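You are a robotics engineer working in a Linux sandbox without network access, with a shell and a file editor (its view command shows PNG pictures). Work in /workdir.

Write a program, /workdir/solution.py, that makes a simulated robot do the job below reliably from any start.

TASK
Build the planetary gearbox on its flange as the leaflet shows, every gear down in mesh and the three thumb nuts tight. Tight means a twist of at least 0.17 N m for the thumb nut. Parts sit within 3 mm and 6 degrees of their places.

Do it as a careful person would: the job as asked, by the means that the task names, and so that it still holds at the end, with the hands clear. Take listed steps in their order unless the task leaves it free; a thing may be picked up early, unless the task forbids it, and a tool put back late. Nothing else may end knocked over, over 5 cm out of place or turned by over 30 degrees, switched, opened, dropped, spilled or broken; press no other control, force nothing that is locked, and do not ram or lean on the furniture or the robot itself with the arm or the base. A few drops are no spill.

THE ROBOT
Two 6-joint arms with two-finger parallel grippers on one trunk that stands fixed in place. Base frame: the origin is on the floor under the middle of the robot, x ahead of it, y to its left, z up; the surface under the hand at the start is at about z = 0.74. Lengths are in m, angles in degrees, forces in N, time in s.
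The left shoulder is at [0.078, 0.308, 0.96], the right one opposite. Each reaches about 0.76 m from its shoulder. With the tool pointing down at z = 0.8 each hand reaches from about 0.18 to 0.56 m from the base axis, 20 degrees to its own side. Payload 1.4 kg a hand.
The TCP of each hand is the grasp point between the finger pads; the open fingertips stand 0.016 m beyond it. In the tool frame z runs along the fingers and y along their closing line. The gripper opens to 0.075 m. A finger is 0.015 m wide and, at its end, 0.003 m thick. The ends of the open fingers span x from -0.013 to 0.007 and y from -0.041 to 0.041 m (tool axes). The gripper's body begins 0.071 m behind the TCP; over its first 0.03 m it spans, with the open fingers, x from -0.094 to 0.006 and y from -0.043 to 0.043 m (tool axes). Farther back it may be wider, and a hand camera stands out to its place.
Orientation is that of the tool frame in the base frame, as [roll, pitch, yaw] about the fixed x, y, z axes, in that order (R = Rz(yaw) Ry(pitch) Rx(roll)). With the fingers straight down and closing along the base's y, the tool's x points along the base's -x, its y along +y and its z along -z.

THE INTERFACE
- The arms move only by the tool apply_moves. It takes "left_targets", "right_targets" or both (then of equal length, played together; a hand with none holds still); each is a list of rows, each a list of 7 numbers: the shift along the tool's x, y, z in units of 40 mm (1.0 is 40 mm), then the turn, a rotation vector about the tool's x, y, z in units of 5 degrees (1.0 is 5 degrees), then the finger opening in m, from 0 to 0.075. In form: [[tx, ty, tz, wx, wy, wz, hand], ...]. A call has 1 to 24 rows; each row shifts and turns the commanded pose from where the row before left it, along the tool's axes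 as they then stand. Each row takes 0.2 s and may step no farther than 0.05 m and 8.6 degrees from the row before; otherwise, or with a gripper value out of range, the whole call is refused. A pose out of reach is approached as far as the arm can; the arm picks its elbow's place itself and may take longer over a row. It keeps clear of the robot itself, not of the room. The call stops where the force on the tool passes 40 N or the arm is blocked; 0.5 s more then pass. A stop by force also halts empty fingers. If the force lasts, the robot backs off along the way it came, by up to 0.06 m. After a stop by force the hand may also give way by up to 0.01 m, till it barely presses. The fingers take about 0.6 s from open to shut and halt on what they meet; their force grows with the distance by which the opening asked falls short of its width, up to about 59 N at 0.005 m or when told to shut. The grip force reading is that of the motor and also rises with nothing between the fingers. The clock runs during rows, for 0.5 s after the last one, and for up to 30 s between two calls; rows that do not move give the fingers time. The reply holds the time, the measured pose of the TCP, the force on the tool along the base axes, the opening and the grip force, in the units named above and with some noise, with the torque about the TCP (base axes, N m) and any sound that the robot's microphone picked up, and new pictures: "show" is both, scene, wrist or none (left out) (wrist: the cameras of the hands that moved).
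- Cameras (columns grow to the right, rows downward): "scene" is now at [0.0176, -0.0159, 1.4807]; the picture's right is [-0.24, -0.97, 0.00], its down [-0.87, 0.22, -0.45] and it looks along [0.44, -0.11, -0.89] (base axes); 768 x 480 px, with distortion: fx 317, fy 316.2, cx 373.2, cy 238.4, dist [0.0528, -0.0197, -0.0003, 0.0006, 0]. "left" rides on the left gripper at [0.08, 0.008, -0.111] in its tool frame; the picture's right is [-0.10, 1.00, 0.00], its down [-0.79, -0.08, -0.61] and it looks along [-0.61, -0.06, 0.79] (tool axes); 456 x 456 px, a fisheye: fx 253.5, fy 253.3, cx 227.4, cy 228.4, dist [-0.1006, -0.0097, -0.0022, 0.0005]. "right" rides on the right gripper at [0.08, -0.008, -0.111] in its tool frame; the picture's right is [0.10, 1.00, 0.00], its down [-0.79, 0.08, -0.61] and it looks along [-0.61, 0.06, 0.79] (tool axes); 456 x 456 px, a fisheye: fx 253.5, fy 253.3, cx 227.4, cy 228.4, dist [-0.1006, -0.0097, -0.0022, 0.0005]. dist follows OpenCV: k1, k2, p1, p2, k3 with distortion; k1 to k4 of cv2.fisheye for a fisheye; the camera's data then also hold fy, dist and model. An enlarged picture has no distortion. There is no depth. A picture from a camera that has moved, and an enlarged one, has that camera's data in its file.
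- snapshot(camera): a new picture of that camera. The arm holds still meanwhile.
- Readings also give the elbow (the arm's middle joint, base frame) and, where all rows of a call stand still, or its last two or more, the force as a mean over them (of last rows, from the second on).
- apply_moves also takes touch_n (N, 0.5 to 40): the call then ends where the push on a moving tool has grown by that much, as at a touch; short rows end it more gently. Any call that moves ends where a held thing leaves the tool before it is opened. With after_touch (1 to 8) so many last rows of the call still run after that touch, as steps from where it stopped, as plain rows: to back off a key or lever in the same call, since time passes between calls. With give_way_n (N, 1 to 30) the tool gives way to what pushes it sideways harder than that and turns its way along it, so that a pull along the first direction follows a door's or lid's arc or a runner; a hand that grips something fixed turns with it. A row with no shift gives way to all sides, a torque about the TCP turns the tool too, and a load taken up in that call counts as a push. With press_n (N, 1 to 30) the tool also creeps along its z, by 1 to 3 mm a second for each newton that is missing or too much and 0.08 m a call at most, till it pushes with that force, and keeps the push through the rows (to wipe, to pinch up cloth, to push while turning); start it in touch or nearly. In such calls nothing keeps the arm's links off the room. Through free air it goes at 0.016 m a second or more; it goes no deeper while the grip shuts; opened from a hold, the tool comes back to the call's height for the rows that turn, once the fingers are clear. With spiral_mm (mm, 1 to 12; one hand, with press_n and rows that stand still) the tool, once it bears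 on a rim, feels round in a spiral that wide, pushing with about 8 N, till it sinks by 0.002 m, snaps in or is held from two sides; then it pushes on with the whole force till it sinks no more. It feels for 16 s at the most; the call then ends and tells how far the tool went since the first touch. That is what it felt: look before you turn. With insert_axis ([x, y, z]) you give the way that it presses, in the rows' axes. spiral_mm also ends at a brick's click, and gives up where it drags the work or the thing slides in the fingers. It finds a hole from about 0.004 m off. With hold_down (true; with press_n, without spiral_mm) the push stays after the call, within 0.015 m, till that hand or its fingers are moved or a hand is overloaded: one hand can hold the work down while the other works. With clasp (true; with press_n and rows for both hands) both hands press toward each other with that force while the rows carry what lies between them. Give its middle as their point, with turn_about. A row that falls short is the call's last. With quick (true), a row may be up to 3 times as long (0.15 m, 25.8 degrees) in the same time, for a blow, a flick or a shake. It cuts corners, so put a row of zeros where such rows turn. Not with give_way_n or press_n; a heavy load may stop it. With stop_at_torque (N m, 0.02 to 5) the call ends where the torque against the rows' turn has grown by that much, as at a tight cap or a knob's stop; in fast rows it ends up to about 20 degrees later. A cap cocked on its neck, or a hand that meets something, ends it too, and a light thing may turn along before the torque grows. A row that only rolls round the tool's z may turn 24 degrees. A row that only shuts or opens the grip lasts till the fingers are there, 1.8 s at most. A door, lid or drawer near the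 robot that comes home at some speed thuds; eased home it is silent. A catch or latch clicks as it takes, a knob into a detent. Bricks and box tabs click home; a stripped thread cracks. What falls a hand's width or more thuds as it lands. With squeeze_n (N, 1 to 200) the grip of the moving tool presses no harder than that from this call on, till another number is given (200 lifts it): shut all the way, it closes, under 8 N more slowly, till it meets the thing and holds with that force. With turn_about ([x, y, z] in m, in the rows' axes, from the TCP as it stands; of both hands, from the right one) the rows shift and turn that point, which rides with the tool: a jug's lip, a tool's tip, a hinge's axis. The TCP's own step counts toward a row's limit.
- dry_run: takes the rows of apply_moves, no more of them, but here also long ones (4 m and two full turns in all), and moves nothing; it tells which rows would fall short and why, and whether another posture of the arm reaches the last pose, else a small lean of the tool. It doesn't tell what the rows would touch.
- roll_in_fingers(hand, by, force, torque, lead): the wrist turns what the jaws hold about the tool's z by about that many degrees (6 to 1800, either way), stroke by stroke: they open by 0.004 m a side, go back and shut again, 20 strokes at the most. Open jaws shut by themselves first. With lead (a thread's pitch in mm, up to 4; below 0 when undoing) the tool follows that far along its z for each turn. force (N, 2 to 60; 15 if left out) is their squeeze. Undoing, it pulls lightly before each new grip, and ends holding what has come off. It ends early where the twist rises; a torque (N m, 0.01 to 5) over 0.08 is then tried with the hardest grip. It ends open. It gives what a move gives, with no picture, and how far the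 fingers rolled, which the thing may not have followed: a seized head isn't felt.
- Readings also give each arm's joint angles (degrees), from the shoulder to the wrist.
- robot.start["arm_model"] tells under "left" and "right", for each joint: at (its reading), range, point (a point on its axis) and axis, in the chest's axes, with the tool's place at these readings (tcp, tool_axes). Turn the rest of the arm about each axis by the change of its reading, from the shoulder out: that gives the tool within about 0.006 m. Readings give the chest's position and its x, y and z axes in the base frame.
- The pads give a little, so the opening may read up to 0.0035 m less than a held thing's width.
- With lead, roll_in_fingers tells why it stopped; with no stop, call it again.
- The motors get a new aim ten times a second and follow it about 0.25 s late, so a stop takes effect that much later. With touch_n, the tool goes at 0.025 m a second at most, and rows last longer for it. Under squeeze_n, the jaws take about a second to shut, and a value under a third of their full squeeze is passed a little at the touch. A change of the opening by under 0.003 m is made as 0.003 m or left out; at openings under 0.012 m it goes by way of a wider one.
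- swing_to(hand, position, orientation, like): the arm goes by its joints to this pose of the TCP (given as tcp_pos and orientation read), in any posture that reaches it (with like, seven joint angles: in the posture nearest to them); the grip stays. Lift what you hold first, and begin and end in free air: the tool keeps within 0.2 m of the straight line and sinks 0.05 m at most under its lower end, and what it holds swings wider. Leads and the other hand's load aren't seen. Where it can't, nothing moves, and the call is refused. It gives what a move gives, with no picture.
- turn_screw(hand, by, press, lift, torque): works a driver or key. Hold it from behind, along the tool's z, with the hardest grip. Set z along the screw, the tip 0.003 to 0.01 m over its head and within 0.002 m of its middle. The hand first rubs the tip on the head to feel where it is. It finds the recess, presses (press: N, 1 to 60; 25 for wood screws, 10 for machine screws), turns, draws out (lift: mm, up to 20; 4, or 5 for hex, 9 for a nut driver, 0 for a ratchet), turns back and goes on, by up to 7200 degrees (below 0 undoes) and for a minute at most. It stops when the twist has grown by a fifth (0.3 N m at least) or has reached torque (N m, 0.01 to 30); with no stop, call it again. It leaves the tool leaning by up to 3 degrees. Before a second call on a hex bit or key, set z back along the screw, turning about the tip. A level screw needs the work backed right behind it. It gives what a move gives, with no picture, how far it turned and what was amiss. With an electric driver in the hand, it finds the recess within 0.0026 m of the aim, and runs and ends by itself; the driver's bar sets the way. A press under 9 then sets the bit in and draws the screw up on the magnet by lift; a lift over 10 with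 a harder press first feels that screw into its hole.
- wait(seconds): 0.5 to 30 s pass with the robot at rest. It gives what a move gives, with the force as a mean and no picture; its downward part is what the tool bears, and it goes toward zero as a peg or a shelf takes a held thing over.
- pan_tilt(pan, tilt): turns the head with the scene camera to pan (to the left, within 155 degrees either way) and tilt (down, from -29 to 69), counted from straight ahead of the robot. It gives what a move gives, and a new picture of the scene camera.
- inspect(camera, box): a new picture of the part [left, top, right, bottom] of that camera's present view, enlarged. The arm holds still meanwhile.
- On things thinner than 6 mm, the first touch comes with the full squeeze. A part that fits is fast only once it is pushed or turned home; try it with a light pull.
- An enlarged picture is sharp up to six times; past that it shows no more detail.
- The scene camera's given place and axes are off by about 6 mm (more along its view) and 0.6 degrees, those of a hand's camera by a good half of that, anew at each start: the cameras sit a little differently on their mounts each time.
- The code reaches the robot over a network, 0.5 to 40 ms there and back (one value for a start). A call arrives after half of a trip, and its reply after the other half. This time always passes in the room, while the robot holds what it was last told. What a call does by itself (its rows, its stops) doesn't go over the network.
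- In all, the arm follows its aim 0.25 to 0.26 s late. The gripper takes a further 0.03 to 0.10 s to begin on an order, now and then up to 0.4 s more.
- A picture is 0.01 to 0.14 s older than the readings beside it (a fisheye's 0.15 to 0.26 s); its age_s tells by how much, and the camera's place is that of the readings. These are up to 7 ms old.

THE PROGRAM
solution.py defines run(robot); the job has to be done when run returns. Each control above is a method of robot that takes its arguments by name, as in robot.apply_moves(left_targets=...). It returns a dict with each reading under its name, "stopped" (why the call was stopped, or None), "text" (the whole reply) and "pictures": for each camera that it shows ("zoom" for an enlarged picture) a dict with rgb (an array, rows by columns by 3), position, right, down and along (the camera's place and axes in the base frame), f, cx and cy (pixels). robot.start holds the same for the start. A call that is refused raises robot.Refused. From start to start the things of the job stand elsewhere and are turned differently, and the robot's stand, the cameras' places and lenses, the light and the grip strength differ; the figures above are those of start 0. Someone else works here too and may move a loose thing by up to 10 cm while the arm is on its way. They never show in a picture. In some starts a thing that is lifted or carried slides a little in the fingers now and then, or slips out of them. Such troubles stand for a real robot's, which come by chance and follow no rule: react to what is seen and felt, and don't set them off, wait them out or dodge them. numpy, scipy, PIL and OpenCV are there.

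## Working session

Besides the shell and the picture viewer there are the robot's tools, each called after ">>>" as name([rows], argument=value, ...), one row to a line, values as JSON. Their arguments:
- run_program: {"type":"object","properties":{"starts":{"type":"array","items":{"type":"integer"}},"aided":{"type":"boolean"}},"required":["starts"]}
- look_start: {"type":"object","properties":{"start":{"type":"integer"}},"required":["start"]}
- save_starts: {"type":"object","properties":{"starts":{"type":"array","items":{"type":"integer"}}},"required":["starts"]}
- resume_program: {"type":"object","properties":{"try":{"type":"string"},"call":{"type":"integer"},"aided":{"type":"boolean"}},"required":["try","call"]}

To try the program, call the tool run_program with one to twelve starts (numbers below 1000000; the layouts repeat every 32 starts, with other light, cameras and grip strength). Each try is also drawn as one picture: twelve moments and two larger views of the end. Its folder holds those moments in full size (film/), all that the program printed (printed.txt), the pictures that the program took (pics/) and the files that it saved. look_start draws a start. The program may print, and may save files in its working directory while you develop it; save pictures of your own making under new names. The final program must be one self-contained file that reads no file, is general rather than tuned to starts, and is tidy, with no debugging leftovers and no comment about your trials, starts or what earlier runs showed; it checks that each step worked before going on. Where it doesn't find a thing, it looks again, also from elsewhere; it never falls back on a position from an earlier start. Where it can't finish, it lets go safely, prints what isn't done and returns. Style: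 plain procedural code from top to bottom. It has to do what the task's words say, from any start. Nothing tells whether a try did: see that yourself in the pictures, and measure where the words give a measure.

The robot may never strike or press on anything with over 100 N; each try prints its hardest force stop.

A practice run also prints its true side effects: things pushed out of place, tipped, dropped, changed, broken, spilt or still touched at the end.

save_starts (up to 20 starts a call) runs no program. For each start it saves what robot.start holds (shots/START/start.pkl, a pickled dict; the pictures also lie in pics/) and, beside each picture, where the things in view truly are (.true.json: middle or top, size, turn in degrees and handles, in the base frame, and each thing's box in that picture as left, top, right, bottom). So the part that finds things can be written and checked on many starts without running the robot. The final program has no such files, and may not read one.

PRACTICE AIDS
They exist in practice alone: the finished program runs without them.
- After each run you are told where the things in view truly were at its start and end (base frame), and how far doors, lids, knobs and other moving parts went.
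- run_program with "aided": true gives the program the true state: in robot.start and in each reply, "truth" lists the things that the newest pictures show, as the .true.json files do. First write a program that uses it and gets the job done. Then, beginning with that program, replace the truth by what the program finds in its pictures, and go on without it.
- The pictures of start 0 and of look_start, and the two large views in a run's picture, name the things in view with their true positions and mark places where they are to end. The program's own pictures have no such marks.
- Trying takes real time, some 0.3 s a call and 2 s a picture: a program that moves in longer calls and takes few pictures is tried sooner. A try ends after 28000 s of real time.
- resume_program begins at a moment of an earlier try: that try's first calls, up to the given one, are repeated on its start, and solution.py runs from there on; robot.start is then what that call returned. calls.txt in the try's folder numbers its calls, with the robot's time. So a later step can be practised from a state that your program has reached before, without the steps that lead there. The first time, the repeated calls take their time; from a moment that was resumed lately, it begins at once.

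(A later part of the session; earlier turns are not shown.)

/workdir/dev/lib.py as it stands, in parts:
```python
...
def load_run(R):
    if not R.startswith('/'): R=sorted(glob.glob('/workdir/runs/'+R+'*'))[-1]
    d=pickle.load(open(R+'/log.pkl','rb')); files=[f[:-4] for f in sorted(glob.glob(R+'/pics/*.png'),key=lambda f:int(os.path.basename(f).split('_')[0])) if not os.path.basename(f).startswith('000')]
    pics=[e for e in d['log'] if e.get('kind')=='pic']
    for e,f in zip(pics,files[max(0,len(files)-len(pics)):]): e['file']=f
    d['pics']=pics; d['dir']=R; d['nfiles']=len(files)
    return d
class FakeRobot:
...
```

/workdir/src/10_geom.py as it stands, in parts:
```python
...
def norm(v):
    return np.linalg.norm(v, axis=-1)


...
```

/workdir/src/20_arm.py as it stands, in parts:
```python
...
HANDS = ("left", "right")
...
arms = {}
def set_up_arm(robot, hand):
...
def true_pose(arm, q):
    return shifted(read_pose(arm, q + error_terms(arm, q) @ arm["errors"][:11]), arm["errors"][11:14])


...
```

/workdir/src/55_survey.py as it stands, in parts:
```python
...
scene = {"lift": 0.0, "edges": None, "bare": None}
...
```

```bash
cd /workdir && cat src/85_nuts.py src/90_run.py dev/main.py dev/replay.py dev/ed.py dev/mkstate.py
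```

```text
# ---------------------------------------------------------------- screwing the nuts down

PITCH, NUT_DOWN = 0.8, 87.0
FULL_TWIST = 105 * DEG
TIGHT = 0.3  # N m


def at_nut(arm, p, twist):
    """The tool's pose for turning the nut whose underside is at p, facing away from the arm's foot by twist."""
    return tool_pose(p + 6.0 * UP, bearing(arm, p) + twist) @ frame(-PAD)


def stroke(arm, p, twist, to, press=0.0):
    """Turns the hand round the nut at p from one twist to another. Returns the reading of the torque against it."""
    path = [arm["now"]]
    for share in eased(int(abs(to - twist) / (7.5 * DEG))):
        path.append(joints_for(arm, at_nut(arm, p, twist + (to - twist) * share), path[-1]))
        if path[-1] is None:
            raise RuntimeError("a nut is out of reach")
    if drive(arm, path[1:], free=not press, press=press):
        raise RuntimeError("the hand was stopped at a nut")
    trace("   stroke %.0f" % ((to - twist) / DEG), (difference(tool_now(arm), at_nut(arm, p, to)) / SC)[[0, 1, 2, 5]], "lead", (arm["aim"] - arm["now"]) / DEG, "M", float(arm["moment"][2]), "F", arm["force"])  #DBG
    return arm["moment"][2]


def see_nut(arm, p):
    """Finds the nut near p. Returns its place, and its height above the table, which the stud's tip in its bore shows."""
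    view, group = look(arm, p + 8 * UP, 24), [(SHAPES["nut"], np.eye(4))]
    T, support, _ = search([view], group, [frame(p)], disc_of_shifts(10, 1), 1, allowed(4, 1, 0.7, 3))
    tip, tip_support, _ = search([view], [(TIP, np.eye(4))], [T @ frame(13.5 * UP)], np.outer(np.arange(-4, 4, 0.25), T[:3, 2]), 0.3,
                                 allowed(0.15, 3, 0.1, 0.1), [(SHAPES["nut"], T)])
    trace_fit(view, group, T, [], support, "nut")  #DBG
    trace_fit(view, [(TIP, np.eye(4))], tip, [(SHAPES["nut"], T)], tip_support, "tip")  #DBG
    trace("NUT height", float(STUD_TOP - (inverse(T) @ tip)[2, 3]), "sup", support, tip_support, T[:3, 3] - p, [(t["centre"], t["yaw"]) for t in CUR["truth"] or [] if t["name"] == "gearbox flange"])  #DBG
    if support < 0.35 or tip_support < 0.45:
        raise RuntimeError("a nut can't be made out on its stud")
    return T[:3, 3], STUD_TOP - (inverse(T) @ tip)[2, 3]


def tighten(arm, p, friction):
    """Turns the gripped nut in small steps, bearing down so that the gearbox stays put. Returns the last twist, and whether it got tight."""
    twist, torques = FULL_TWIST, [0.0]
    while twist > -FULL_TWIST + 12 * DEG and min(torques[-2:]) < TIGHT:
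        step = (12 if max(torques[-2:]) < 0.09 else 4) * DEG
        torques.append(stroke(arm, p, twist, twist - step, np.clip(10 + 35 * max(torques), 10, 19)) - friction)
        twist -= step
    return twist, min(torques[-2:]) >= TIGHT


def screw_down(nut):
    """Runs a nut down its thread stroke by stroke, and tightens it."""
    p = nut["T"][:3, 3]
    able = [arm for arm in arms.values() if all(can_work_at(arm, at_nut(arm, p, twist), 15) for twist in (-FULL_TWIST, 0, FULL_TWIST))]
    if not able:
        raise RuntimeError("a nut is out of reach")
    arm = min(able, key=lambda arm: abs(distance_from(arm, p) - 350))
    trace("SCREW", arm["hand"], p, float(distance_from(arm, p)))  #DBG
    travel(arm, over_work(arm, at_nut(arm, p, FULL_TWIST)), opening_for("nut", 10))
    p = apply(see_work(arm)[1], nut["T"][:3, 3])
    floor = p[2] - (nut["T"][2, 3] - TABLE)
    if not go_straight(arm, at_nut(arm, p, FULL_TWIST), 6):
        raise RuntimeError("the hand could not get down to a nut")
    readings = nut.setdefault("readings", [])
    for _ in range(20):
        relax(arm)
        p, height = see_nut(arm, p)
        p[2], nut["T"][2, 3] = floor + height, TABLE + height
        if nut.get("tight"):
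            break
        settle(arm, at_nut(arm, p, FULL_TWIST), PAD, allowed(1.2, 1.6, 0.9, 4))
        set_grip(arm, 0)
        if abs(arm["width"] - GRIP["nut"][3]) > 4:
            raise RuntimeError("the fingers did not close on a nut")
        friction = np.median(readings) if len(readings) > 2 else 0.1
        if height < NUT_DOWN + 0.45 or (readings and readings[-1] > friction + 0.14):
            twist, nut["tight"] = tighten(arm, p, friction)
        else:
            twist = max(-FULL_TWIST, FULL_TWIST - (height - NUT_DOWN - 0.2) / PITCH * 2 * np.pi)
            readings.append(stroke(arm, p, FULL_TWIST, twist, 8))
        relax(arm)
        regain_aim(arm)
        set_grip(arm, opening_for("nut", 10))
        p = np.r_[apply(tool_now(arm), PAD)[:2], p[2]]
        if not nut.get("tight"):
            stroke(arm, p, twist, FULL_TWIST)
    rise(arm, 35)
    set_landmark(arm, the("flange")[0], 6, 8 * DEG)
    if not nut.get("tight"):
        raise RuntimeError("a nut would not get tight")
    if height > NUT_DOWN + 1.5:
        nut["tight"] = False
        raise RuntimeError("a nut jams before it is down")


# ---------------------------------------------------------------- the job

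def survey(robot):
    """Finds all loose things anew with the head's camera, from up to three sides."""
    for arm in arms.values():
        park(arm)
        arm["landmark"] = None
    before = [thing for thing in things if thing["where"] == "table" and thing["kind"] not in ("flange", "leaflet")]
    things[:] = [thing for thing in things if not any(thing is old for old in before)]
    flange_seen = False
    for pan, tilt in ((0, 58), (12, 52), (-12, 64)):
        flange_seen |= read_survey(survey_views(robot, pan, tilt))
        if flange_seen and not any(missing(kind) for kind in GRIP):
            break
    trace("SURVEY", flange_seen, "missing", {kind: missing(kind) for kind in COUNT if missing(kind)}, "lying", [(t["kind"], int(tilt_of(t["T"]) / DEG)) for t in things if tilt_of(t["T"]) > 0.1])  #DBG
    for old in before:
        if missing(old["kind"]) and not taken(old["kind"], old["T"][:3, 3]):
            things.append(old)
    if not the("flange"):
        raise RuntimeError("the flange was not found")


def calibrate(arm):
    """Learns how the camera sits on the hand, then the arm's errors from looking at the flange from several sides."""
    flange = the("flange")[0]
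    middle = middle_of(flange)
    way = bearing(arm, middle)
    for aside in (0, 20, -20):
        travel(arm, tool_pose(out_from(arm, 330, arm["side"] * aside * DEG, 930), 0))
        if calibrate_mount(arm):
            break
    for heading, lean, height, back in ((0, 10, 905, 60), (0, 38, 900, 60), (65, 0, 890, 70), (0, 0, 890, 80), (-65, 0, 890, 70), (-20, 22, 920, 90)):
        for inward in range(0, 300, 20):
            p = middle - polar(back, way + heading * DEG) - polar(inward, way)
            T = tool_pose((p[0], p[1], height), way + heading * DEG, lean * DEG)
            if reachable(arm, T) is not None and clearance(T, OPEN, obstacles()) > 30:
                travel(arm, T, OPEN)
                locate(arm, flange)
                break
    arm["calibrated"] = True


def prepare_work_spot():
    """Does one piece of bringing the flange to where it can be built on. Returns whether it is there."""
    flange = the("flange")[0]
    p = flange["T"][:3, 3].copy()
    if work["spot"] is None:
        work["spot"] = choose_work_spot()
        trace("SPOT", work["spot"])  #DBG
    handy = room_to_edge(p) > 60 and p[0] > 320 and 290 < min(distance_from(arm, p) for arm in arms.values()) < 410
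    if handy and (stack() or norm(work["spot"] - p) < 45):
        work["spot"] = p
        return True
    loose, hinders = in_the_way([work["spot"]])
    for thing, hinder in zip(loose, hinders[0]):
        if hinder and thing["kind"] in GRIP:
            shift_thing(thing)
            return False
    draw_flange()
    if norm(flange["T"][:3, 3] - p) < 6:
        work["spot"] = None
        raise RuntimeError("the flange would not come nearer")
    return False


def free_hands():
    """Lifts the hands off whatever they were at, and puts down what they hold."""
    for arm in arms.values():
        if not arm["parked"]:
            regain_aim(arm)
            if not arm["held"] and arm["squeeze"] > 10:
                set_grip(arm, min(OPEN, arm["width"] + 8))
            rise(arm, max(0, STUD_TOP + 12 - lowest(tool_now(arm), arm["width"], load_boxes(arm))))
            if arm["held"]:
                set_aside(arm)


def left_to_do():
    return ([f"build in the {kind}" for kind in STEPS[len(stack()):]]
            + ["tighten a nut"] * (COUNT["nut"] - sum(bool(nut.get("tight")) for nut in the("nut", "stack"))))


def do_next_piece(robot):
    if work["unsure"]:
        free_hands()
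        survey(robot)
        work["unsure"] = False
    for arm in arms.values():
        if not arm["calibrated"]:
            calibrate(arm)
    checkpoint(robot)  #DBG
    if prepare_work_spot():
        if len(stack()) < len(STEPS):
            build_next()
        else:
            screw_down(next(nut for nut in the("nut", "stack") if not nut.get("tight")))


def run(robot):
    robot = Counting(robot)  #DBG
    things.clear()
    scene.update(lift=0.0, edges=None)
    work.update(spot=None, setbacks=0, unsure=True)
    for hand in HANDS:
        if "STATE" in globals(): restore(robot, STATE); robot.calls = STATE_CALL; break  #DBG
        set_up_arm(robot, hand)
    for _ in range(90):
        count = len(left_to_do())
        if count == 0 or work["setbacks"] > 6:
            break
        try:
            do_next_piece(robot)
            work["setbacks"] *= len(left_to_do()) == count
        except (RuntimeError, robot.Refused) as trouble:
            print("Setback:", trouble)
            trace("SETBACK", trouble, [line.split(", in ")[-1].split()[0] for line in traceback.format_exc().splitlines() if ", in " in line]); trace_end(robot)  #DBG
            work.update(setbacks=work["setbacks"] + 1, unsure=True)
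    for _ in range(3):
        try:
            free_hands()
            for arm in arms.values():
                park(arm)
            break
        except (RuntimeError, robot.Refused) as trouble:
            print("Setback:", trouble)
    print("Not done: " + ", ".join(left_to_do()) + "." if left_to_do() else "The gearbox is built and its nuts are tight.")


_run = run


def run(robot):
    try:
        _run(robot)
    except Exception:
        trace(traceback.format_exc()); print(traceback.format_exc()[-500:])
    finally:
        trace_end(robot)
import sys; sys.path.insert(0,'/workdir/dev')
exec(open('/workdir/dev/lib.py').read())
DATA={s:pickle.load(open('/tmp/meas_%d.pkl'%s,'rb')) for s in range(12)}
def replay(sz,st,pn,un=1.0,uz=0.25,verbose=False):
    first,later=[],[]
    for s,(start,out) in DATA.items():
        arms.clear()
        for h in HANDS:
            set_up_arm(FakeRobot(start),h); a=arms[h]; a['e']=np.r_[USUAL_ERRORS[:14],np.zeros(6)]; a['P']=np.diag(np.r_[ERROR_SPREAD[:14],np.ones(6)]**2); a['L']=None; a['cnt']=0
        for m in out:
            a=arms[m['hand']]; a['errors']=a['e']; a['now']=m['now']; T=tool_now(a)@m['rel']; a['cnt']+=1
            new=a['L'] is None or a['kind']!=m['kind'] or norm((a['L']-T)[:2,3])>25 or m['n']-a['n']>7
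            if new:
                a['L']=level(T); a['kind']=m['kind']; a['e'][14:]=0; a['P'][14:]=0; a['P'][:,14:]=0; a['P'][14:,14:]=covariance([20,20,sz,st*DEG,st*DEG,20*DEG])
            a['n']=m['n']; L=nudged(a['L'],a['e'][14:])
            if m['kind'] not in PERIOD or 1: T=T@upright(yaw=yaw_of(inverse(T)@L)-wrap(yaw_of(inverse(T)@L),PERIOD.get(m['kind'],0.001)*DEG))
            J=jacobian(a,a['now'],T[:3,3]); H=np.c_[-J@error_terms(a,a['now']),-np.eye(6)[:,:3],np.eye(6)]
            R=J@np.diag(np.square(np.array([0.1,0.05,0.05,0.08,0.08,0.1])*DEG*un))@J.T+covariance([uz,uz,uz,.1*DEG,.1*DEG,.1*DEG])+m['C']
            S=H@a['P']@H.T+R; miss=difference(T,L)
            if a['cnt']>6: (first if new else later).append(np.r_[miss/SC,np.sqrt(S[2,2]),m['kind']=='flange',s,m['n']])
            if not new and miss@np.linalg.solve(S,miss)>30:
                a['P'][14:,14:]+=covariance([10,10,0,0,0,10*DEG]); S=H@a['P']@H.T+R
            K=a['P']@H.T@np.linalg.inv(S); a['e']=a['e']+K@miss; a['P']=a['P']-K@S@K.T; a['P'][:14,:14]+=covariance(pn*ERROR_SPREAD[:14])
    first,later=np.array(first),np.array(later); f=first[first[:,7]==0]; g=first[first[:,7]==1]
    print('sz %.1f st %.2f pn %.3f un %.1f | parts z rms %.2f max %.1f (sd %.2f) | flange z %.2f max %.1f tilt %.2f | later median abs'%(sz,st,pn,un,f[:,2].std(),np.abs(f[:,2]).max(),f[:,6].mean(),g[:,2].std(),np.abs(g[:,2]).max(),g[:,3:5].std()),np.median(np.abs(later[:,:6]),0))
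    return first,later
if __name__=='__main__':
    for args in ((.01,.001,.01),(1,.15,.01),(2,.25,.01),(2,.25,.0),(2,.25,.03),(3,.4,.01),(2,.25,.01,2),(2,.25,.01,4),(2,.25,.003,4,.8)): replay(*args)
import glob as _g
def _f(f): return _g.glob('/workdir/src/'+f+'*')[0]
def sub(f,a,b,n=1):
    f=_f(f); s=open(f).read(); assert s.count(a)>=1,(f,a); assert n==0 or s.count(a)==1,('many',f,a); open(f,'w').write(s.replace(a,b))
def cut(f,a,b,new):
    f=_f(f); s=open(f).read(); i=s.index(a); j=s.index(b,i+1) if b else len(s); open(f,'w').write(s[:i]+new+s[j:])
import sys,glob,zlib,base64
f=glob.glob('/workdir/runs/%s*/state_%04d.pkl'%(sys.argv[1],int(sys.argv[2])))[0]
open('/tmp/state.py','w').write('STATE_CALL=%d\nSTATE="%s"\n'%(int(sys.argv[2]),base64.b64encode(zlib.compress(open(f,'rb').read())).decode())); print(f)
```

```bash
cd /workdir && for s in 3 4 6 10; do echo "== $s"; grep -B7 -A2 -E 'held thing left' runs/023_start$s/log.txt | cut -c1-190; done; cat dev/lib.py | head -80
```

```text
== 3
 893.7 p153 locate right flange sup 0.71 miss [-0.53  0.6   0.45  0.1   0.04  0.14] surprise 1.27 radius 4.13
 893.7 p153    left [-0.22  0.39  0.21  0.07  0.03  0.02] T [378.08  60.32] 52.49
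 893.7 p153    carrier 0.86 [-0.14 -0.07  0.04  0.05 -0.13  0.1 ]
 893.7 p153    settled 0 [ 0.28 -0.25  0.01 -0.09  0.19 -0.47]
 896.6 p153    dipped 0.08 [-0.45  0.02 16.1   0.03 -0.16  0.48]
 898.4 p153    lower left 7.10 stuck 0 [-1.27 -0.6  -0.1   0.14 -0.04] F [-0.74 -1.16  2.33]
 900.1 p153    lower left 2.35 stuck 0 [-0.34  0.09 -0.    0.07 -0.14] F [0.02 0.63 3.1 ]
 901.6 p153 STOP/SOUND right stopped in row 5 (right hand): the held thing left the tool; the commanded pose is now the measured one []
 902.4 p153 SETBACK the hand was stopped on its way down ['run', 'do_next_piece', 'build_next', 'fit_in', 'lower']
 906.8 p153 SETBACK the planet slipped out of the fingers ['run', 'do_next_piece', 'free_hands', 'set_aside', 'check_hold', 'check_grip', 'lose']
== 4
1490.7 p286    travel left 0 0 spare 2.00 rows 3 [332.35 -21.41 780.8 ]
1493.3 p287 locate left nut sup 0.51 miss [ 0.03 -0.29  0.11 -0.01 -0.01 -0.  ] surprise 0.12 radius 8.00
1493.3 p287    left [ 0.02 -0.13  0.07 -0.01 -0.01 -0.  ] T [332.85 -21.56] 29.94
1496.6 p287    settled 0 [-0.46 -1.49  0.21 -0.12  0.04 -0.25]
1498.2 p287 grip nut width 22.20 squeeze 50.40 [ 0.76  1.63 -0.18  0.11 -0.06  0.26]
1501.2 p288 hold nut sup 0.54 change [ 0.16 -0.07  0.24 -0.15 -0.39 -0.  ] tilt 0.35
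1502.1 p288    travel left 135 0 spare 2.08 rows 14 [373.73 139.59 879.21]
1504.5 p288 STOP/SOUND left stopped in row 8 (left hand): the held thing left the tool; the commanded pose is now the measured one [('heard', 'thud')]
1505.2 p288 SETBACK the arm was stopped on its way ['run', 'do_next_piece', 'build_next', 'fit_in', 'travel']
1513.9 p288    travel left 0 0 spare 21.48 rows 17 [161.43 517.41 960.  ]
== 6
 327.9 p59     travel left 0 0 spare 2.00 rows 2 [483.97 262.13 793.77]
 330.4 p60  locate left ring sup 0.93 miss [-0.36  0.52 -0.82  0.03  0.08  0.07] surprise 2.09 radius 8.00
 330.4 p60     left [-0.3   0.29 -0.49  0.02  0.05  0.03] T [493.65 224.12] 5.34
 338.1 p60     settled 3 [ 0.28 -0.33 -1.48  0.09 -0.25 -0.18]
 339.6 p60  grip ring width 8.70 squeeze 59.90 [-0.08  0.42  1.57 -0.1   0.23  0.2 ]
 342.7 p61  hold ring sup 0.93 change [-0.1   0.26 -0.22  0.23  0.09 -0.04] tilt 0.32
 343.5 p61     travel left 135 0 spare 6.61 rows 14 [363.81 133.09 906.74]
 346.4 p61  STOP/SOUND left stopped in row 9 (left hand): the held thing left the tool; the commanded pose is now the measured one [('heard', 'thud')]
 347.1 p61  SETBACK the arm was stopped on its way ['run', 'do_next_piece', 'build_next', 'fit_in', 'travel']
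 350.2 p61  SETBACK the ring slipped out of the fingers ['run', 'do_next_piece', 'free_hands', 'set_aside', 'check_hold', 'check_grip', 'lose']
--
 933.2 p179 locate right planet sup 0.49 miss [-1.12 -0.66 -0.16  0.01  0.03 -0.35] surprise 1.25 radius 8.00
 933.2 p180 locate right planet sup 0.59 miss [-1.43 -0.59 -0.16  0.    0.02 -0.06] surprise 1.64 radius 35.00
 933.2 p180    left [-0.39 -0.4  -0.38 -0.    0.06 -0.04] T [ 598.29 -361.4 ] -4.52
 938.2 p180    settled 1 [ 0.64 -0.36 -1.57 -0.27 -0.22  0.25]
 939.7 p180 grip planet width 23.70 squeeze 60.20 [-0.43  0.11  1.91  0.24  0.12 -0.25]
 942.8 p181 hold planet sup 0.70 change [ 1.63 -1.51 -1.88 -0.89  1.8   0.78] tilt 2.69
 943.8 p181    travel right 75 0 spare 2.00 rows 21 [269.96 -22.3  786.69]
 945.9 p181 STOP/SOUND right stopped in row 7 (right hand): the held thing left the tool; the commanded pose is now the measured one []
 946.6 p181 SETBACK the arm was stopped on its way ['run', 'do_next_piece', 'build_next', 'shift_thing', 'put_down', 'travel']
 950.4 p181 SETBACK the planet slipped out of the fingers ['run', 'do_next_piece', 'free_hands', 'set_aside', 'check_hold', 'check_grip', 'lose']
== 10
 860.6 p143    left [-0.11  0.55  0.18  0.1   0.02  0.04] T [413.14  -8.27] 17.56
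 860.6 p143 BUILD 7 ring right [413.14  -8.27] lean 8.00 twist -27.19
 861.9 p143    travel right 0 0 spare 2.00 rows 2 [373.82  -5.87 793.77]
 864.4 p144 locate right ring sup 0.86 miss [-1.17  1.56  0.28  0.14  0.05  0.13] surprise 3.29 radius 8.00
 864.4 p144    left [-0.59  0.91  0.16  0.12  0.06  0.08] T [412.68  -7.77] 17.62
 874.1 p144    settled 4 [-0.55 -0.26 -1.38 -0.69 -0.23 -0.16]
 875.6 p144 grip ring width 8.80 squeeze 60.00 [ 0.64 -0.41  1.86  0.55  0.35  0.16]
 878.2 p144 STOP/SOUND right stopped in row 8 (right hand): the held thing left the tool; the commanded pose is now the measured one []
 881.8 p144 SETBACK the ring slipped out of the fingers ['run', 'do_next_piece', 'build_next', 'take', 'check_hold', 'check_grip', 'lose']
 888.4 p144    travel right 0 0 spare 20.80 rows 24 [ 161.63 -517.61  960.  ]
import glob,json,pickle,sys,os
for _f in sorted(glob.glob('/workdir/src/*.py')): exec(compile(open(_f).read(),_f,'exec'))
exec(open('/workdir/dev/plot.py').read())
np.set_printoptions(precision=2,suppress=True,linewidth=200)
def load_pic(path):
    j=json.load(open(path+'.json')); j['rgb']=cv2.imread(path+'.png')[:,:,::-1].copy(); return j
def overlay(view,items,k=2,crop=None,others=()):
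    im=cv2.resize(view['image'][:,:,::-1].clip(0,255).astype(np.uint8),None,fx=k,fy=k,interpolation=cv2.INTER_CUBIC); allp=[]
    for n,(g,T) in enumerate(items):
        P,D=visible_edges(view,g,T,others)
        if not len(P): continue
        px=project(view,apply(T,P)); allp.append(px)
        for u in px: cv2.circle(im,(int(((u[0]+.5)*k-.5)*8),int(((u[1]+.5)*k-.5)*8)),7,[(0,255,0),(255,0,255),(255,255,0),(0,0,255)][n%4],-1,cv2.LINE_AA,3)
    if crop and allp:
        a=np.vstack(allp)*k; c=(a.min(0)+a.max(0))/2; w=(a.max(0)-a.min(0)).max()*.58
        im=cv2.warpAffine(im,np.array([[1,0,w-c[0]],[0,1,w-c[1]]])*crop/(2*w),(crop,crop),flags=cv2.INTER_AREA)
    return im
KEY={'gearbox flange':'flange','bronze bush':'bush','blue output carrier':'blue','orange sun carrier':'orange','ring gear':'ring','planet gear':'planet','red sun gear':'red','gearbox cover':'cover','thumb nut':'nut','carrier holder':'holder'}
I4=np.eye(4)
def load_run(R):
    if not R.startswith('/'): R=sorted(glob.glob('/workdir/runs/'+R+'*'))[-1]
    d=pickle.load(open(R+'/log.pkl','rb')); files=[f[:-4] for f in sorted(glob.glob(R+'/pics/*.png'),key=lambda f:int(os.path.basename(f).split('_')[0])) if not os.path.basename(f).startswith('000')]
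    pics=[e for e in d['log'] if e.get('kind')=='pic']
    for e,f in zip(pics,files[max(0,len(files)-len(pics)):]): e['file']=f
    d['pics']=pics; d['dir']=R; d['nfiles']=len(files)
    return d
class FakeRobot:
    def __init__(s,start): s.start=start
def truthT(t): return upright(t['centre'][0]*1000,t['centre'][1]*1000,740,t['yaw']*DEG)
SH=dict(SHAPES); SH[HUB['kind']]=HUB; SH[TIP['kind']]=TIP
def fit_view(d,f):
    e=[p for p in d['pics'] if p['n']==f['n']][0]; v=make_view(load_pic(e['file']),f['pose']); h=e['camera']
    v['blockers']=[((SHAPES[k] if k else gripper_shape(round(e['width'][h]))),T,0.9) for k,T in f['blockers']]
    return v,[(SH[k],T) for k,T in f['group']],[(SH[k],T) for k,T in f['others']]
def fits_of(d,kind=None,note=None):
    cam={p['n']:p['camera'] for p in d['pics']}
    return [f for f in d['log'] if f.get('kind')=='fit' and cam.get(f['n'],'scene')!='scene' and kind in (None,f['group'][0][0]) and note in (None,f['note'])]
```

```bash
cd /workdir && for s in 0 1 2 3 4 5 6 7 8 9 10 11; do echo "== $s"; grep -E 'SETBACK|STOP' runs/023_start$s/log.txt | cut -c1-170; done
```

```text
== 0
 115.0 p25  SETBACK the cover is not where it was ['run', 'do_next_piece', 'prepare_work_spot', 'shift_thing', 'look_first', 'find_loose', 'lose']
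 832.7 p150 SETBACK the fingers did not close on the planet ['run', 'do_next_piece', 'build_next', 'take', 'close_on']
1125.9 p219 SETBACK the red is not in its place ['run', 'do_next_piece', 'build_next', 'check_seated', 'lose']
1136.2 p240 SETBACK no red was found ['run', 'do_next_piece', 'build_next']
1136.2 p261 SETBACK no red was found ['run', 'do_next_piece', 'build_next']
1136.2 p282 SETBACK no red was found ['run', 'do_next_piece', 'build_next']
1136.2 p303 SETBACK no red was found ['run', 'do_next_piece', 'build_next']
1136.2 p324 SETBACK no red was found ['run', 'do_next_piece', 'build_next']
1136.2 p345 SETBACK no red was found ['run', 'do_next_piece', 'build_next']
== 1
 230.7 p35  STOP/SOUND left stopped in row 1 (left hand): the force on the tool passed its limit at 41 N (the readings are from after the stop); the commanded pose is now
 231.4 p35  SETBACK the flange would not slide ['run', 'do_next_piece', 'prepare_work_spot', 'draw_flange', 'pull_to']
 909.6 p134 SETBACK the planet is not where it was ['run', 'do_next_piece', 'build_next', 'shift_thing', 'look_first', 'find_loose', 'lose']
== 2
 356.4 p57  SETBACK the ring is not where it was ['run', 'do_next_piece', 'build_next', 'look_first', 'find_loose', 'lose']
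== 3
 783.9 p123 SETBACK the fingers did not close on the planet ['run', 'do_next_piece', 'build_next', 'take', 'close_on']
 805.2 p130 STOP fell short [-0.01  2.56 -3.5   0.6   0.64  0.53]
 805.9 p130 SETBACK the arm was stopped on its way ['run', 'do_next_piece', 'build_next', 'look_first', 'travel']
 838.6 p139 SETBACK the fingers did not close on the planet ['run', 'do_next_piece', 'build_next', 'take', 'close_on']
 901.6 p153 STOP/SOUND right stopped in row 5 (right hand): the held thing left the tool; the commanded pose is now the measured one []
 902.4 p153 SETBACK the hand was stopped on its way down ['run', 'do_next_piece', 'build_next', 'fit_in', 'lower']
 906.8 p153 SETBACK the planet slipped out of the fingers ['run', 'do_next_piece', 'free_hands', 'set_aside', 'check_hold', 'check_grip', 'lose']
 930.2 p162 SETBACK the planet is not where it was ['run', 'do_next_piece', 'build_next', 'look_first', 'find_loose', 'lose']
 941.3 p169 SETBACK no way was found to move the planet ['run', 'do_next_piece', 'build_next', 'shift_thing', 'plan']
== 4
 404.0 p68  SETBACK the planet is not where it was ['run', 'do_next_piece', 'build_next', 'look_first', 'find_loose', 'lose']
 563.4 p95  SETBACK the orange is not where it was ['run', 'do_next_piece', 'build_next', 'look_first', 'find_loose', 'lose']
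1230.7 p220 SETBACK the fingers did not close on the nut ['run', 'do_next_piece', 'build_next', 'shift_thing', 'take', 'close_on']
1265.9 p231 SETBACK the fingers did not close on the nut ['run', 'do_next_piece', 'build_next', 'shift_thing', 'take', 'close_on']
1301.4 p242 SETBACK the fingers did not close on the nut ['run', 'do_next_piece', 'build_next', 'shift_thing', 'take', 'close_on']
1337.4 p252 SETBACK the fingers did not close on the nut ['run', 'do_next_piece', 'build_next', 'shift_thing', 'take', 'close_on']
1373.8 p263 SETBACK the fingers did not close on the nut ['run', 'do_next_piece', 'build_next', 'shift_thing', 'take', 'close_on']
1413.0 p273 SETBACK the fingers did not close on the nut ['run', 'do_next_piece', 'build_next', 'shift_thing', 'take', 'close_on']
1504.5 p288 STOP/SOUND left stopped in row 8 (left hand): the held thing left the tool; the commanded pose is now the measured one [('heard', 'thud')]
1505.2 p288 SETBACK the arm was stopped on its way ['run', 'do_next_piece', 'build_next', 'fit_in', 'travel']
== 5
== 6
 346.4 p61  STOP/SOUND left stopped in row 9 (left hand): the held thing left the tool; the commanded pose is now the measured one [('heard', 'thud')]
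 347.1 p61  SETBACK the arm was stopped on its way ['run', 'do_next_piece', 'build_next', 'fit_in', 'travel']
 350.2 p61  SETBACK the ring slipped out of the fingers ['run', 'do_next_piece', 'free_hands', 'set_aside', 'check_hold', 'check_grip', 'lose']
 771.7 p138 SETBACK the fingers did not close on the planet ['run', 'do_next_piece', 'build_next', 'take', 'close_on']
 804.7 p147 SETBACK the fingers did not close on the planet ['run', 'do_next_piece', 'build_next', 'take', 'close_on']
 843.4 p156 SETBACK the fingers did not close on the planet ['run', 'do_next_piece', 'build_next', 'take', 'close_on']
 945.9 p181 STOP/SOUND right stopped in row 7 (right hand): the held thing left the tool; the commanded pose is now the measured one []
 946.6 p181 SETBACK the arm was stopped on its way ['run', 'do_next_piece', 'build_next', 'shift_thing', 'put_down', 'travel']
 950.4 p181 SETBACK the planet slipped out of the fingers ['run', 'do_next_piece', 'free_hands', 'set_aside', 'check_hold', 'check_grip', 'lose']
== 7
 118.1 p25  SETBACK the cover is not where it was ['run', 'do_next_piece', 'prepare_work_spot', 'shift_thing', 'look_first', 'find_loose', 'lose']
 351.5 p59  SETBACK the fingers landed on something by the blue ['run', 'do_next_piece', 'build_next', 'shift_thing', 'take', 'close_on']
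== 8
1009.6 p168 SETBACK the red is not in its place ['run', 'do_next_piece', 'build_next', 'check_seated', 'lose']
1022.7 p189 SETBACK no red was found ['run', 'do_next_piece', 'build_next']
1022.7 p210 SETBACK no red was found ['run', 'do_next_piece', 'build_next']
1022.7 p231 SETBACK no red was found ['run', 'do_next_piece', 'build_next']
1022.7 p252 SETBACK no red was found ['run', 'do_next_piece', 'build_next']
1022.7 p273 SETBACK no red was found ['run', 'do_next_piece', 'build_next']
1022.7 p294 SETBACK no red was found ['run', 'do_next_piece', 'build_next']
== 9
 322.1 p54  SETBACK the bush is not where it was ['run', 'do_next_piece', 'build_next', 'shift_thing', 'look_first', 'find_loose', 'lose']
 748.6 p126 SETBACK the planet is not where it was ['run', 'do_next_piece', 'build_next', 'take', 'close_on', 'find_loose', 'lose']
 752.3 p126 STOP fell short [ 0.04  2.72 -4.73  2.74 -0.    0.05]
1689.8 p267 SETBACK the red would not go in ['run', 'do_next_piece', 'build_next', 'fit_in']
== 10
 640.4 p104 SETBACK the fingers landed on something by the planet ['run', 'do_next_piece', 'build_next', 'shift_thing', 'take', 'close_on']
 878.2 p144 STOP/SOUND right stopped in row 8 (right hand): the held thing left the tool; the commanded pose is now the measured one []
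 881.8 p144 SETBACK the ring slipped out of the fingers ['run', 'do_next_piece', 'build_next', 'take', 'check_hold', 'check_grip', 'lose']
1537.3 p237 SETBACK the fingers did not close on the nut ['run', 'do_next_piece', 'build_next', 'shift_thing', 'take', 'close_on']
== 11
 950.9 p149 SETBACK the red is not in its place ['run', 'do_next_piece', 'build_next', 'check_seated', 'lose']
 961.5 p170 SETBACK no red was found ['run', 'do_next_piece', 'build_next']
 961.5 p191 SETBACK no red was found ['run', 'do_next_piece', 'build_next']
 961.5 p212 SETBACK no red was found ['run', 'do_next_piece', 'build_next']
 961.5 p233 SETBACK no red was found ['run', 'do_next_piece', 'build_next']
 961.5 p254 SETBACK no red was found ['run', 'do_next_piece', 'build_next']
 961.5 p275 SETBACK no red was found ['run', 'do_next_piece', 'build_next']
```

```bash
cd /workdir && cat > dev/slips.py <<'E'
import sys; sys.path.insert(0,'/workdir/dev')
exec(open('/workdir/dev/lib.py').read())
for R in sorted(glob.glob('/workdir/runs/%s_start*'%sys.argv[1])):
    if 'held thing left' not in open(R+'/log.txt').read(): continue
    d=load_run(R); L=d['log']; arms.clear()
    for h in HANDS: set_up_arm(FakeRobot(d['start']),h)
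    for i,e in enumerate(L):
        if e.get('kind')=='move' and e['stopped'] and 'left the tool' in e['stopped']:
            h=e['hand']; pic=[x for x in L[:i] if x.get('kind')=='pic'][-1]; arms[h]['errors']=pic['errors'][h]
            p=true_pose(arms[h],e['q'])[:3,3]
            mv=[x for x in L[:i] if x.get('kind')=='move' and x['hand']==h]
            j=max(k for k,x in enumerate(mv) if x['grip']>0)+1
            pts=[true_pose(arms[h],mv[j]['q'])[:3,3]]+[true_pose(arms[h],x['q'])[:3,3] for x in mv[j:]]+[p]
            print(os.path.basename(R),'t',e['t'],'since grip %.1f'%(e['t']-mv[j]['t']),'way %.0f'%norm(np.diff(pts,axis=0)).sum(),'from',pts[0],'tcp',p,'w',e['width'],[round(x['width'],1) for x in mv[j:]][-4:])
            before={}
            for x in L[:i]:
                if x.get('kind')=='pic' and x['truth']:
                    for t in x['truth']: before.setdefault(t['name'],[]).append(np.array(t['centre'])*1000)
            shown=set()
            for x in [x for x in L[i:] if x.get('kind')=='pic'][:7]:
                for t in x['truth'] or []:
                    c=np.array(t['centre'])*1000
                    if t['name'] in before and min(norm(c-b) for b in before[t['name']])>3 and (t['name'],) not in shown:
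                        shown.add((t['name'],)); print('    ->',{k:v for k,v in t.items() if k!='box'})
E
python3 dev/slips.py 023; python3 - <<'E'
import json,glob
f=sorted(glob.glob('/workdir/shots/2/pics/*scene.true.json')); 
print([t for t in json.load(open(f[0])) if 'blue' in t['name']] if f else glob.glob('/workdir/shots/*'))
E
```

```text
023_start10 t 878.2 since grip 2.6 way 27 from [373.43  -4.73 774.4 ] tcp [372.87  -4.89 801.48] w 0.0 [8.8]
    -> {'name': 'ring gear', 'centre': [0.422, -0.017, 0.753], 'size': [0.101, 0.101, 0.026], 'yaw': -75.0, 'tilt': 0, 'foot_top_z': [0.74, 0.766]}
023_start3 t 901.6 since grip 23.4 way 456 from [ 574.82 -204.    767.3 ] tcp [369.43  78.29 836.22] w 0.0 [24.2, 24.2, 24.2, 24.2]
    -> {'name': 'planet gear', 'centre': [0.378, 0.087, 0.811], 'size': [0.027, 0.027, 0.018], 'yaw': -122.0, 'tilt': 0, 'foot_top_z': [0.802, 0.82]}
023_start4 t 1504.5 since grip 6.3 way 135 from [333.16 -20.01 760.42] tcp [340.26  -8.88 893.81] w 0.0 [22.2, 22.2, 22.2]
023_start6 t 346.4 since grip 6.8 way 165 from [483.62 263.16 773.42] tcp [457.86 218.31 926.63] w 0.0 [8.7, 8.7, 8.7]
    -> {'name': 'ring gear', 'centre': [0.513, 0.239, 0.753], 'size': [0.101, 0.101, 0.026], 'yaw': -89.0, 'tilt': 0, 'foot_top_z': [0.74, 0.766]}
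023_start6 t 945.9 since grip 6.2 way 97 from [ 590.03 -359.16  762.73] tcp [ 584.67 -338.27  854.28] w 0.0 [23.7, 23.7, 23.7]
    -> {'name': 'planet gear', 'centre': [0.637, -0.378, 0.749], 'size': [0.027, 0.027, 0.018], 'yaw': -129.0, 'tilt': 180, 'foot_top_z': [0.74, 0.758]}Traceback (most recent call last):
  File "<stdin>", line 3, in <module>
TypeError: string indices must be integers, not 'str'
```

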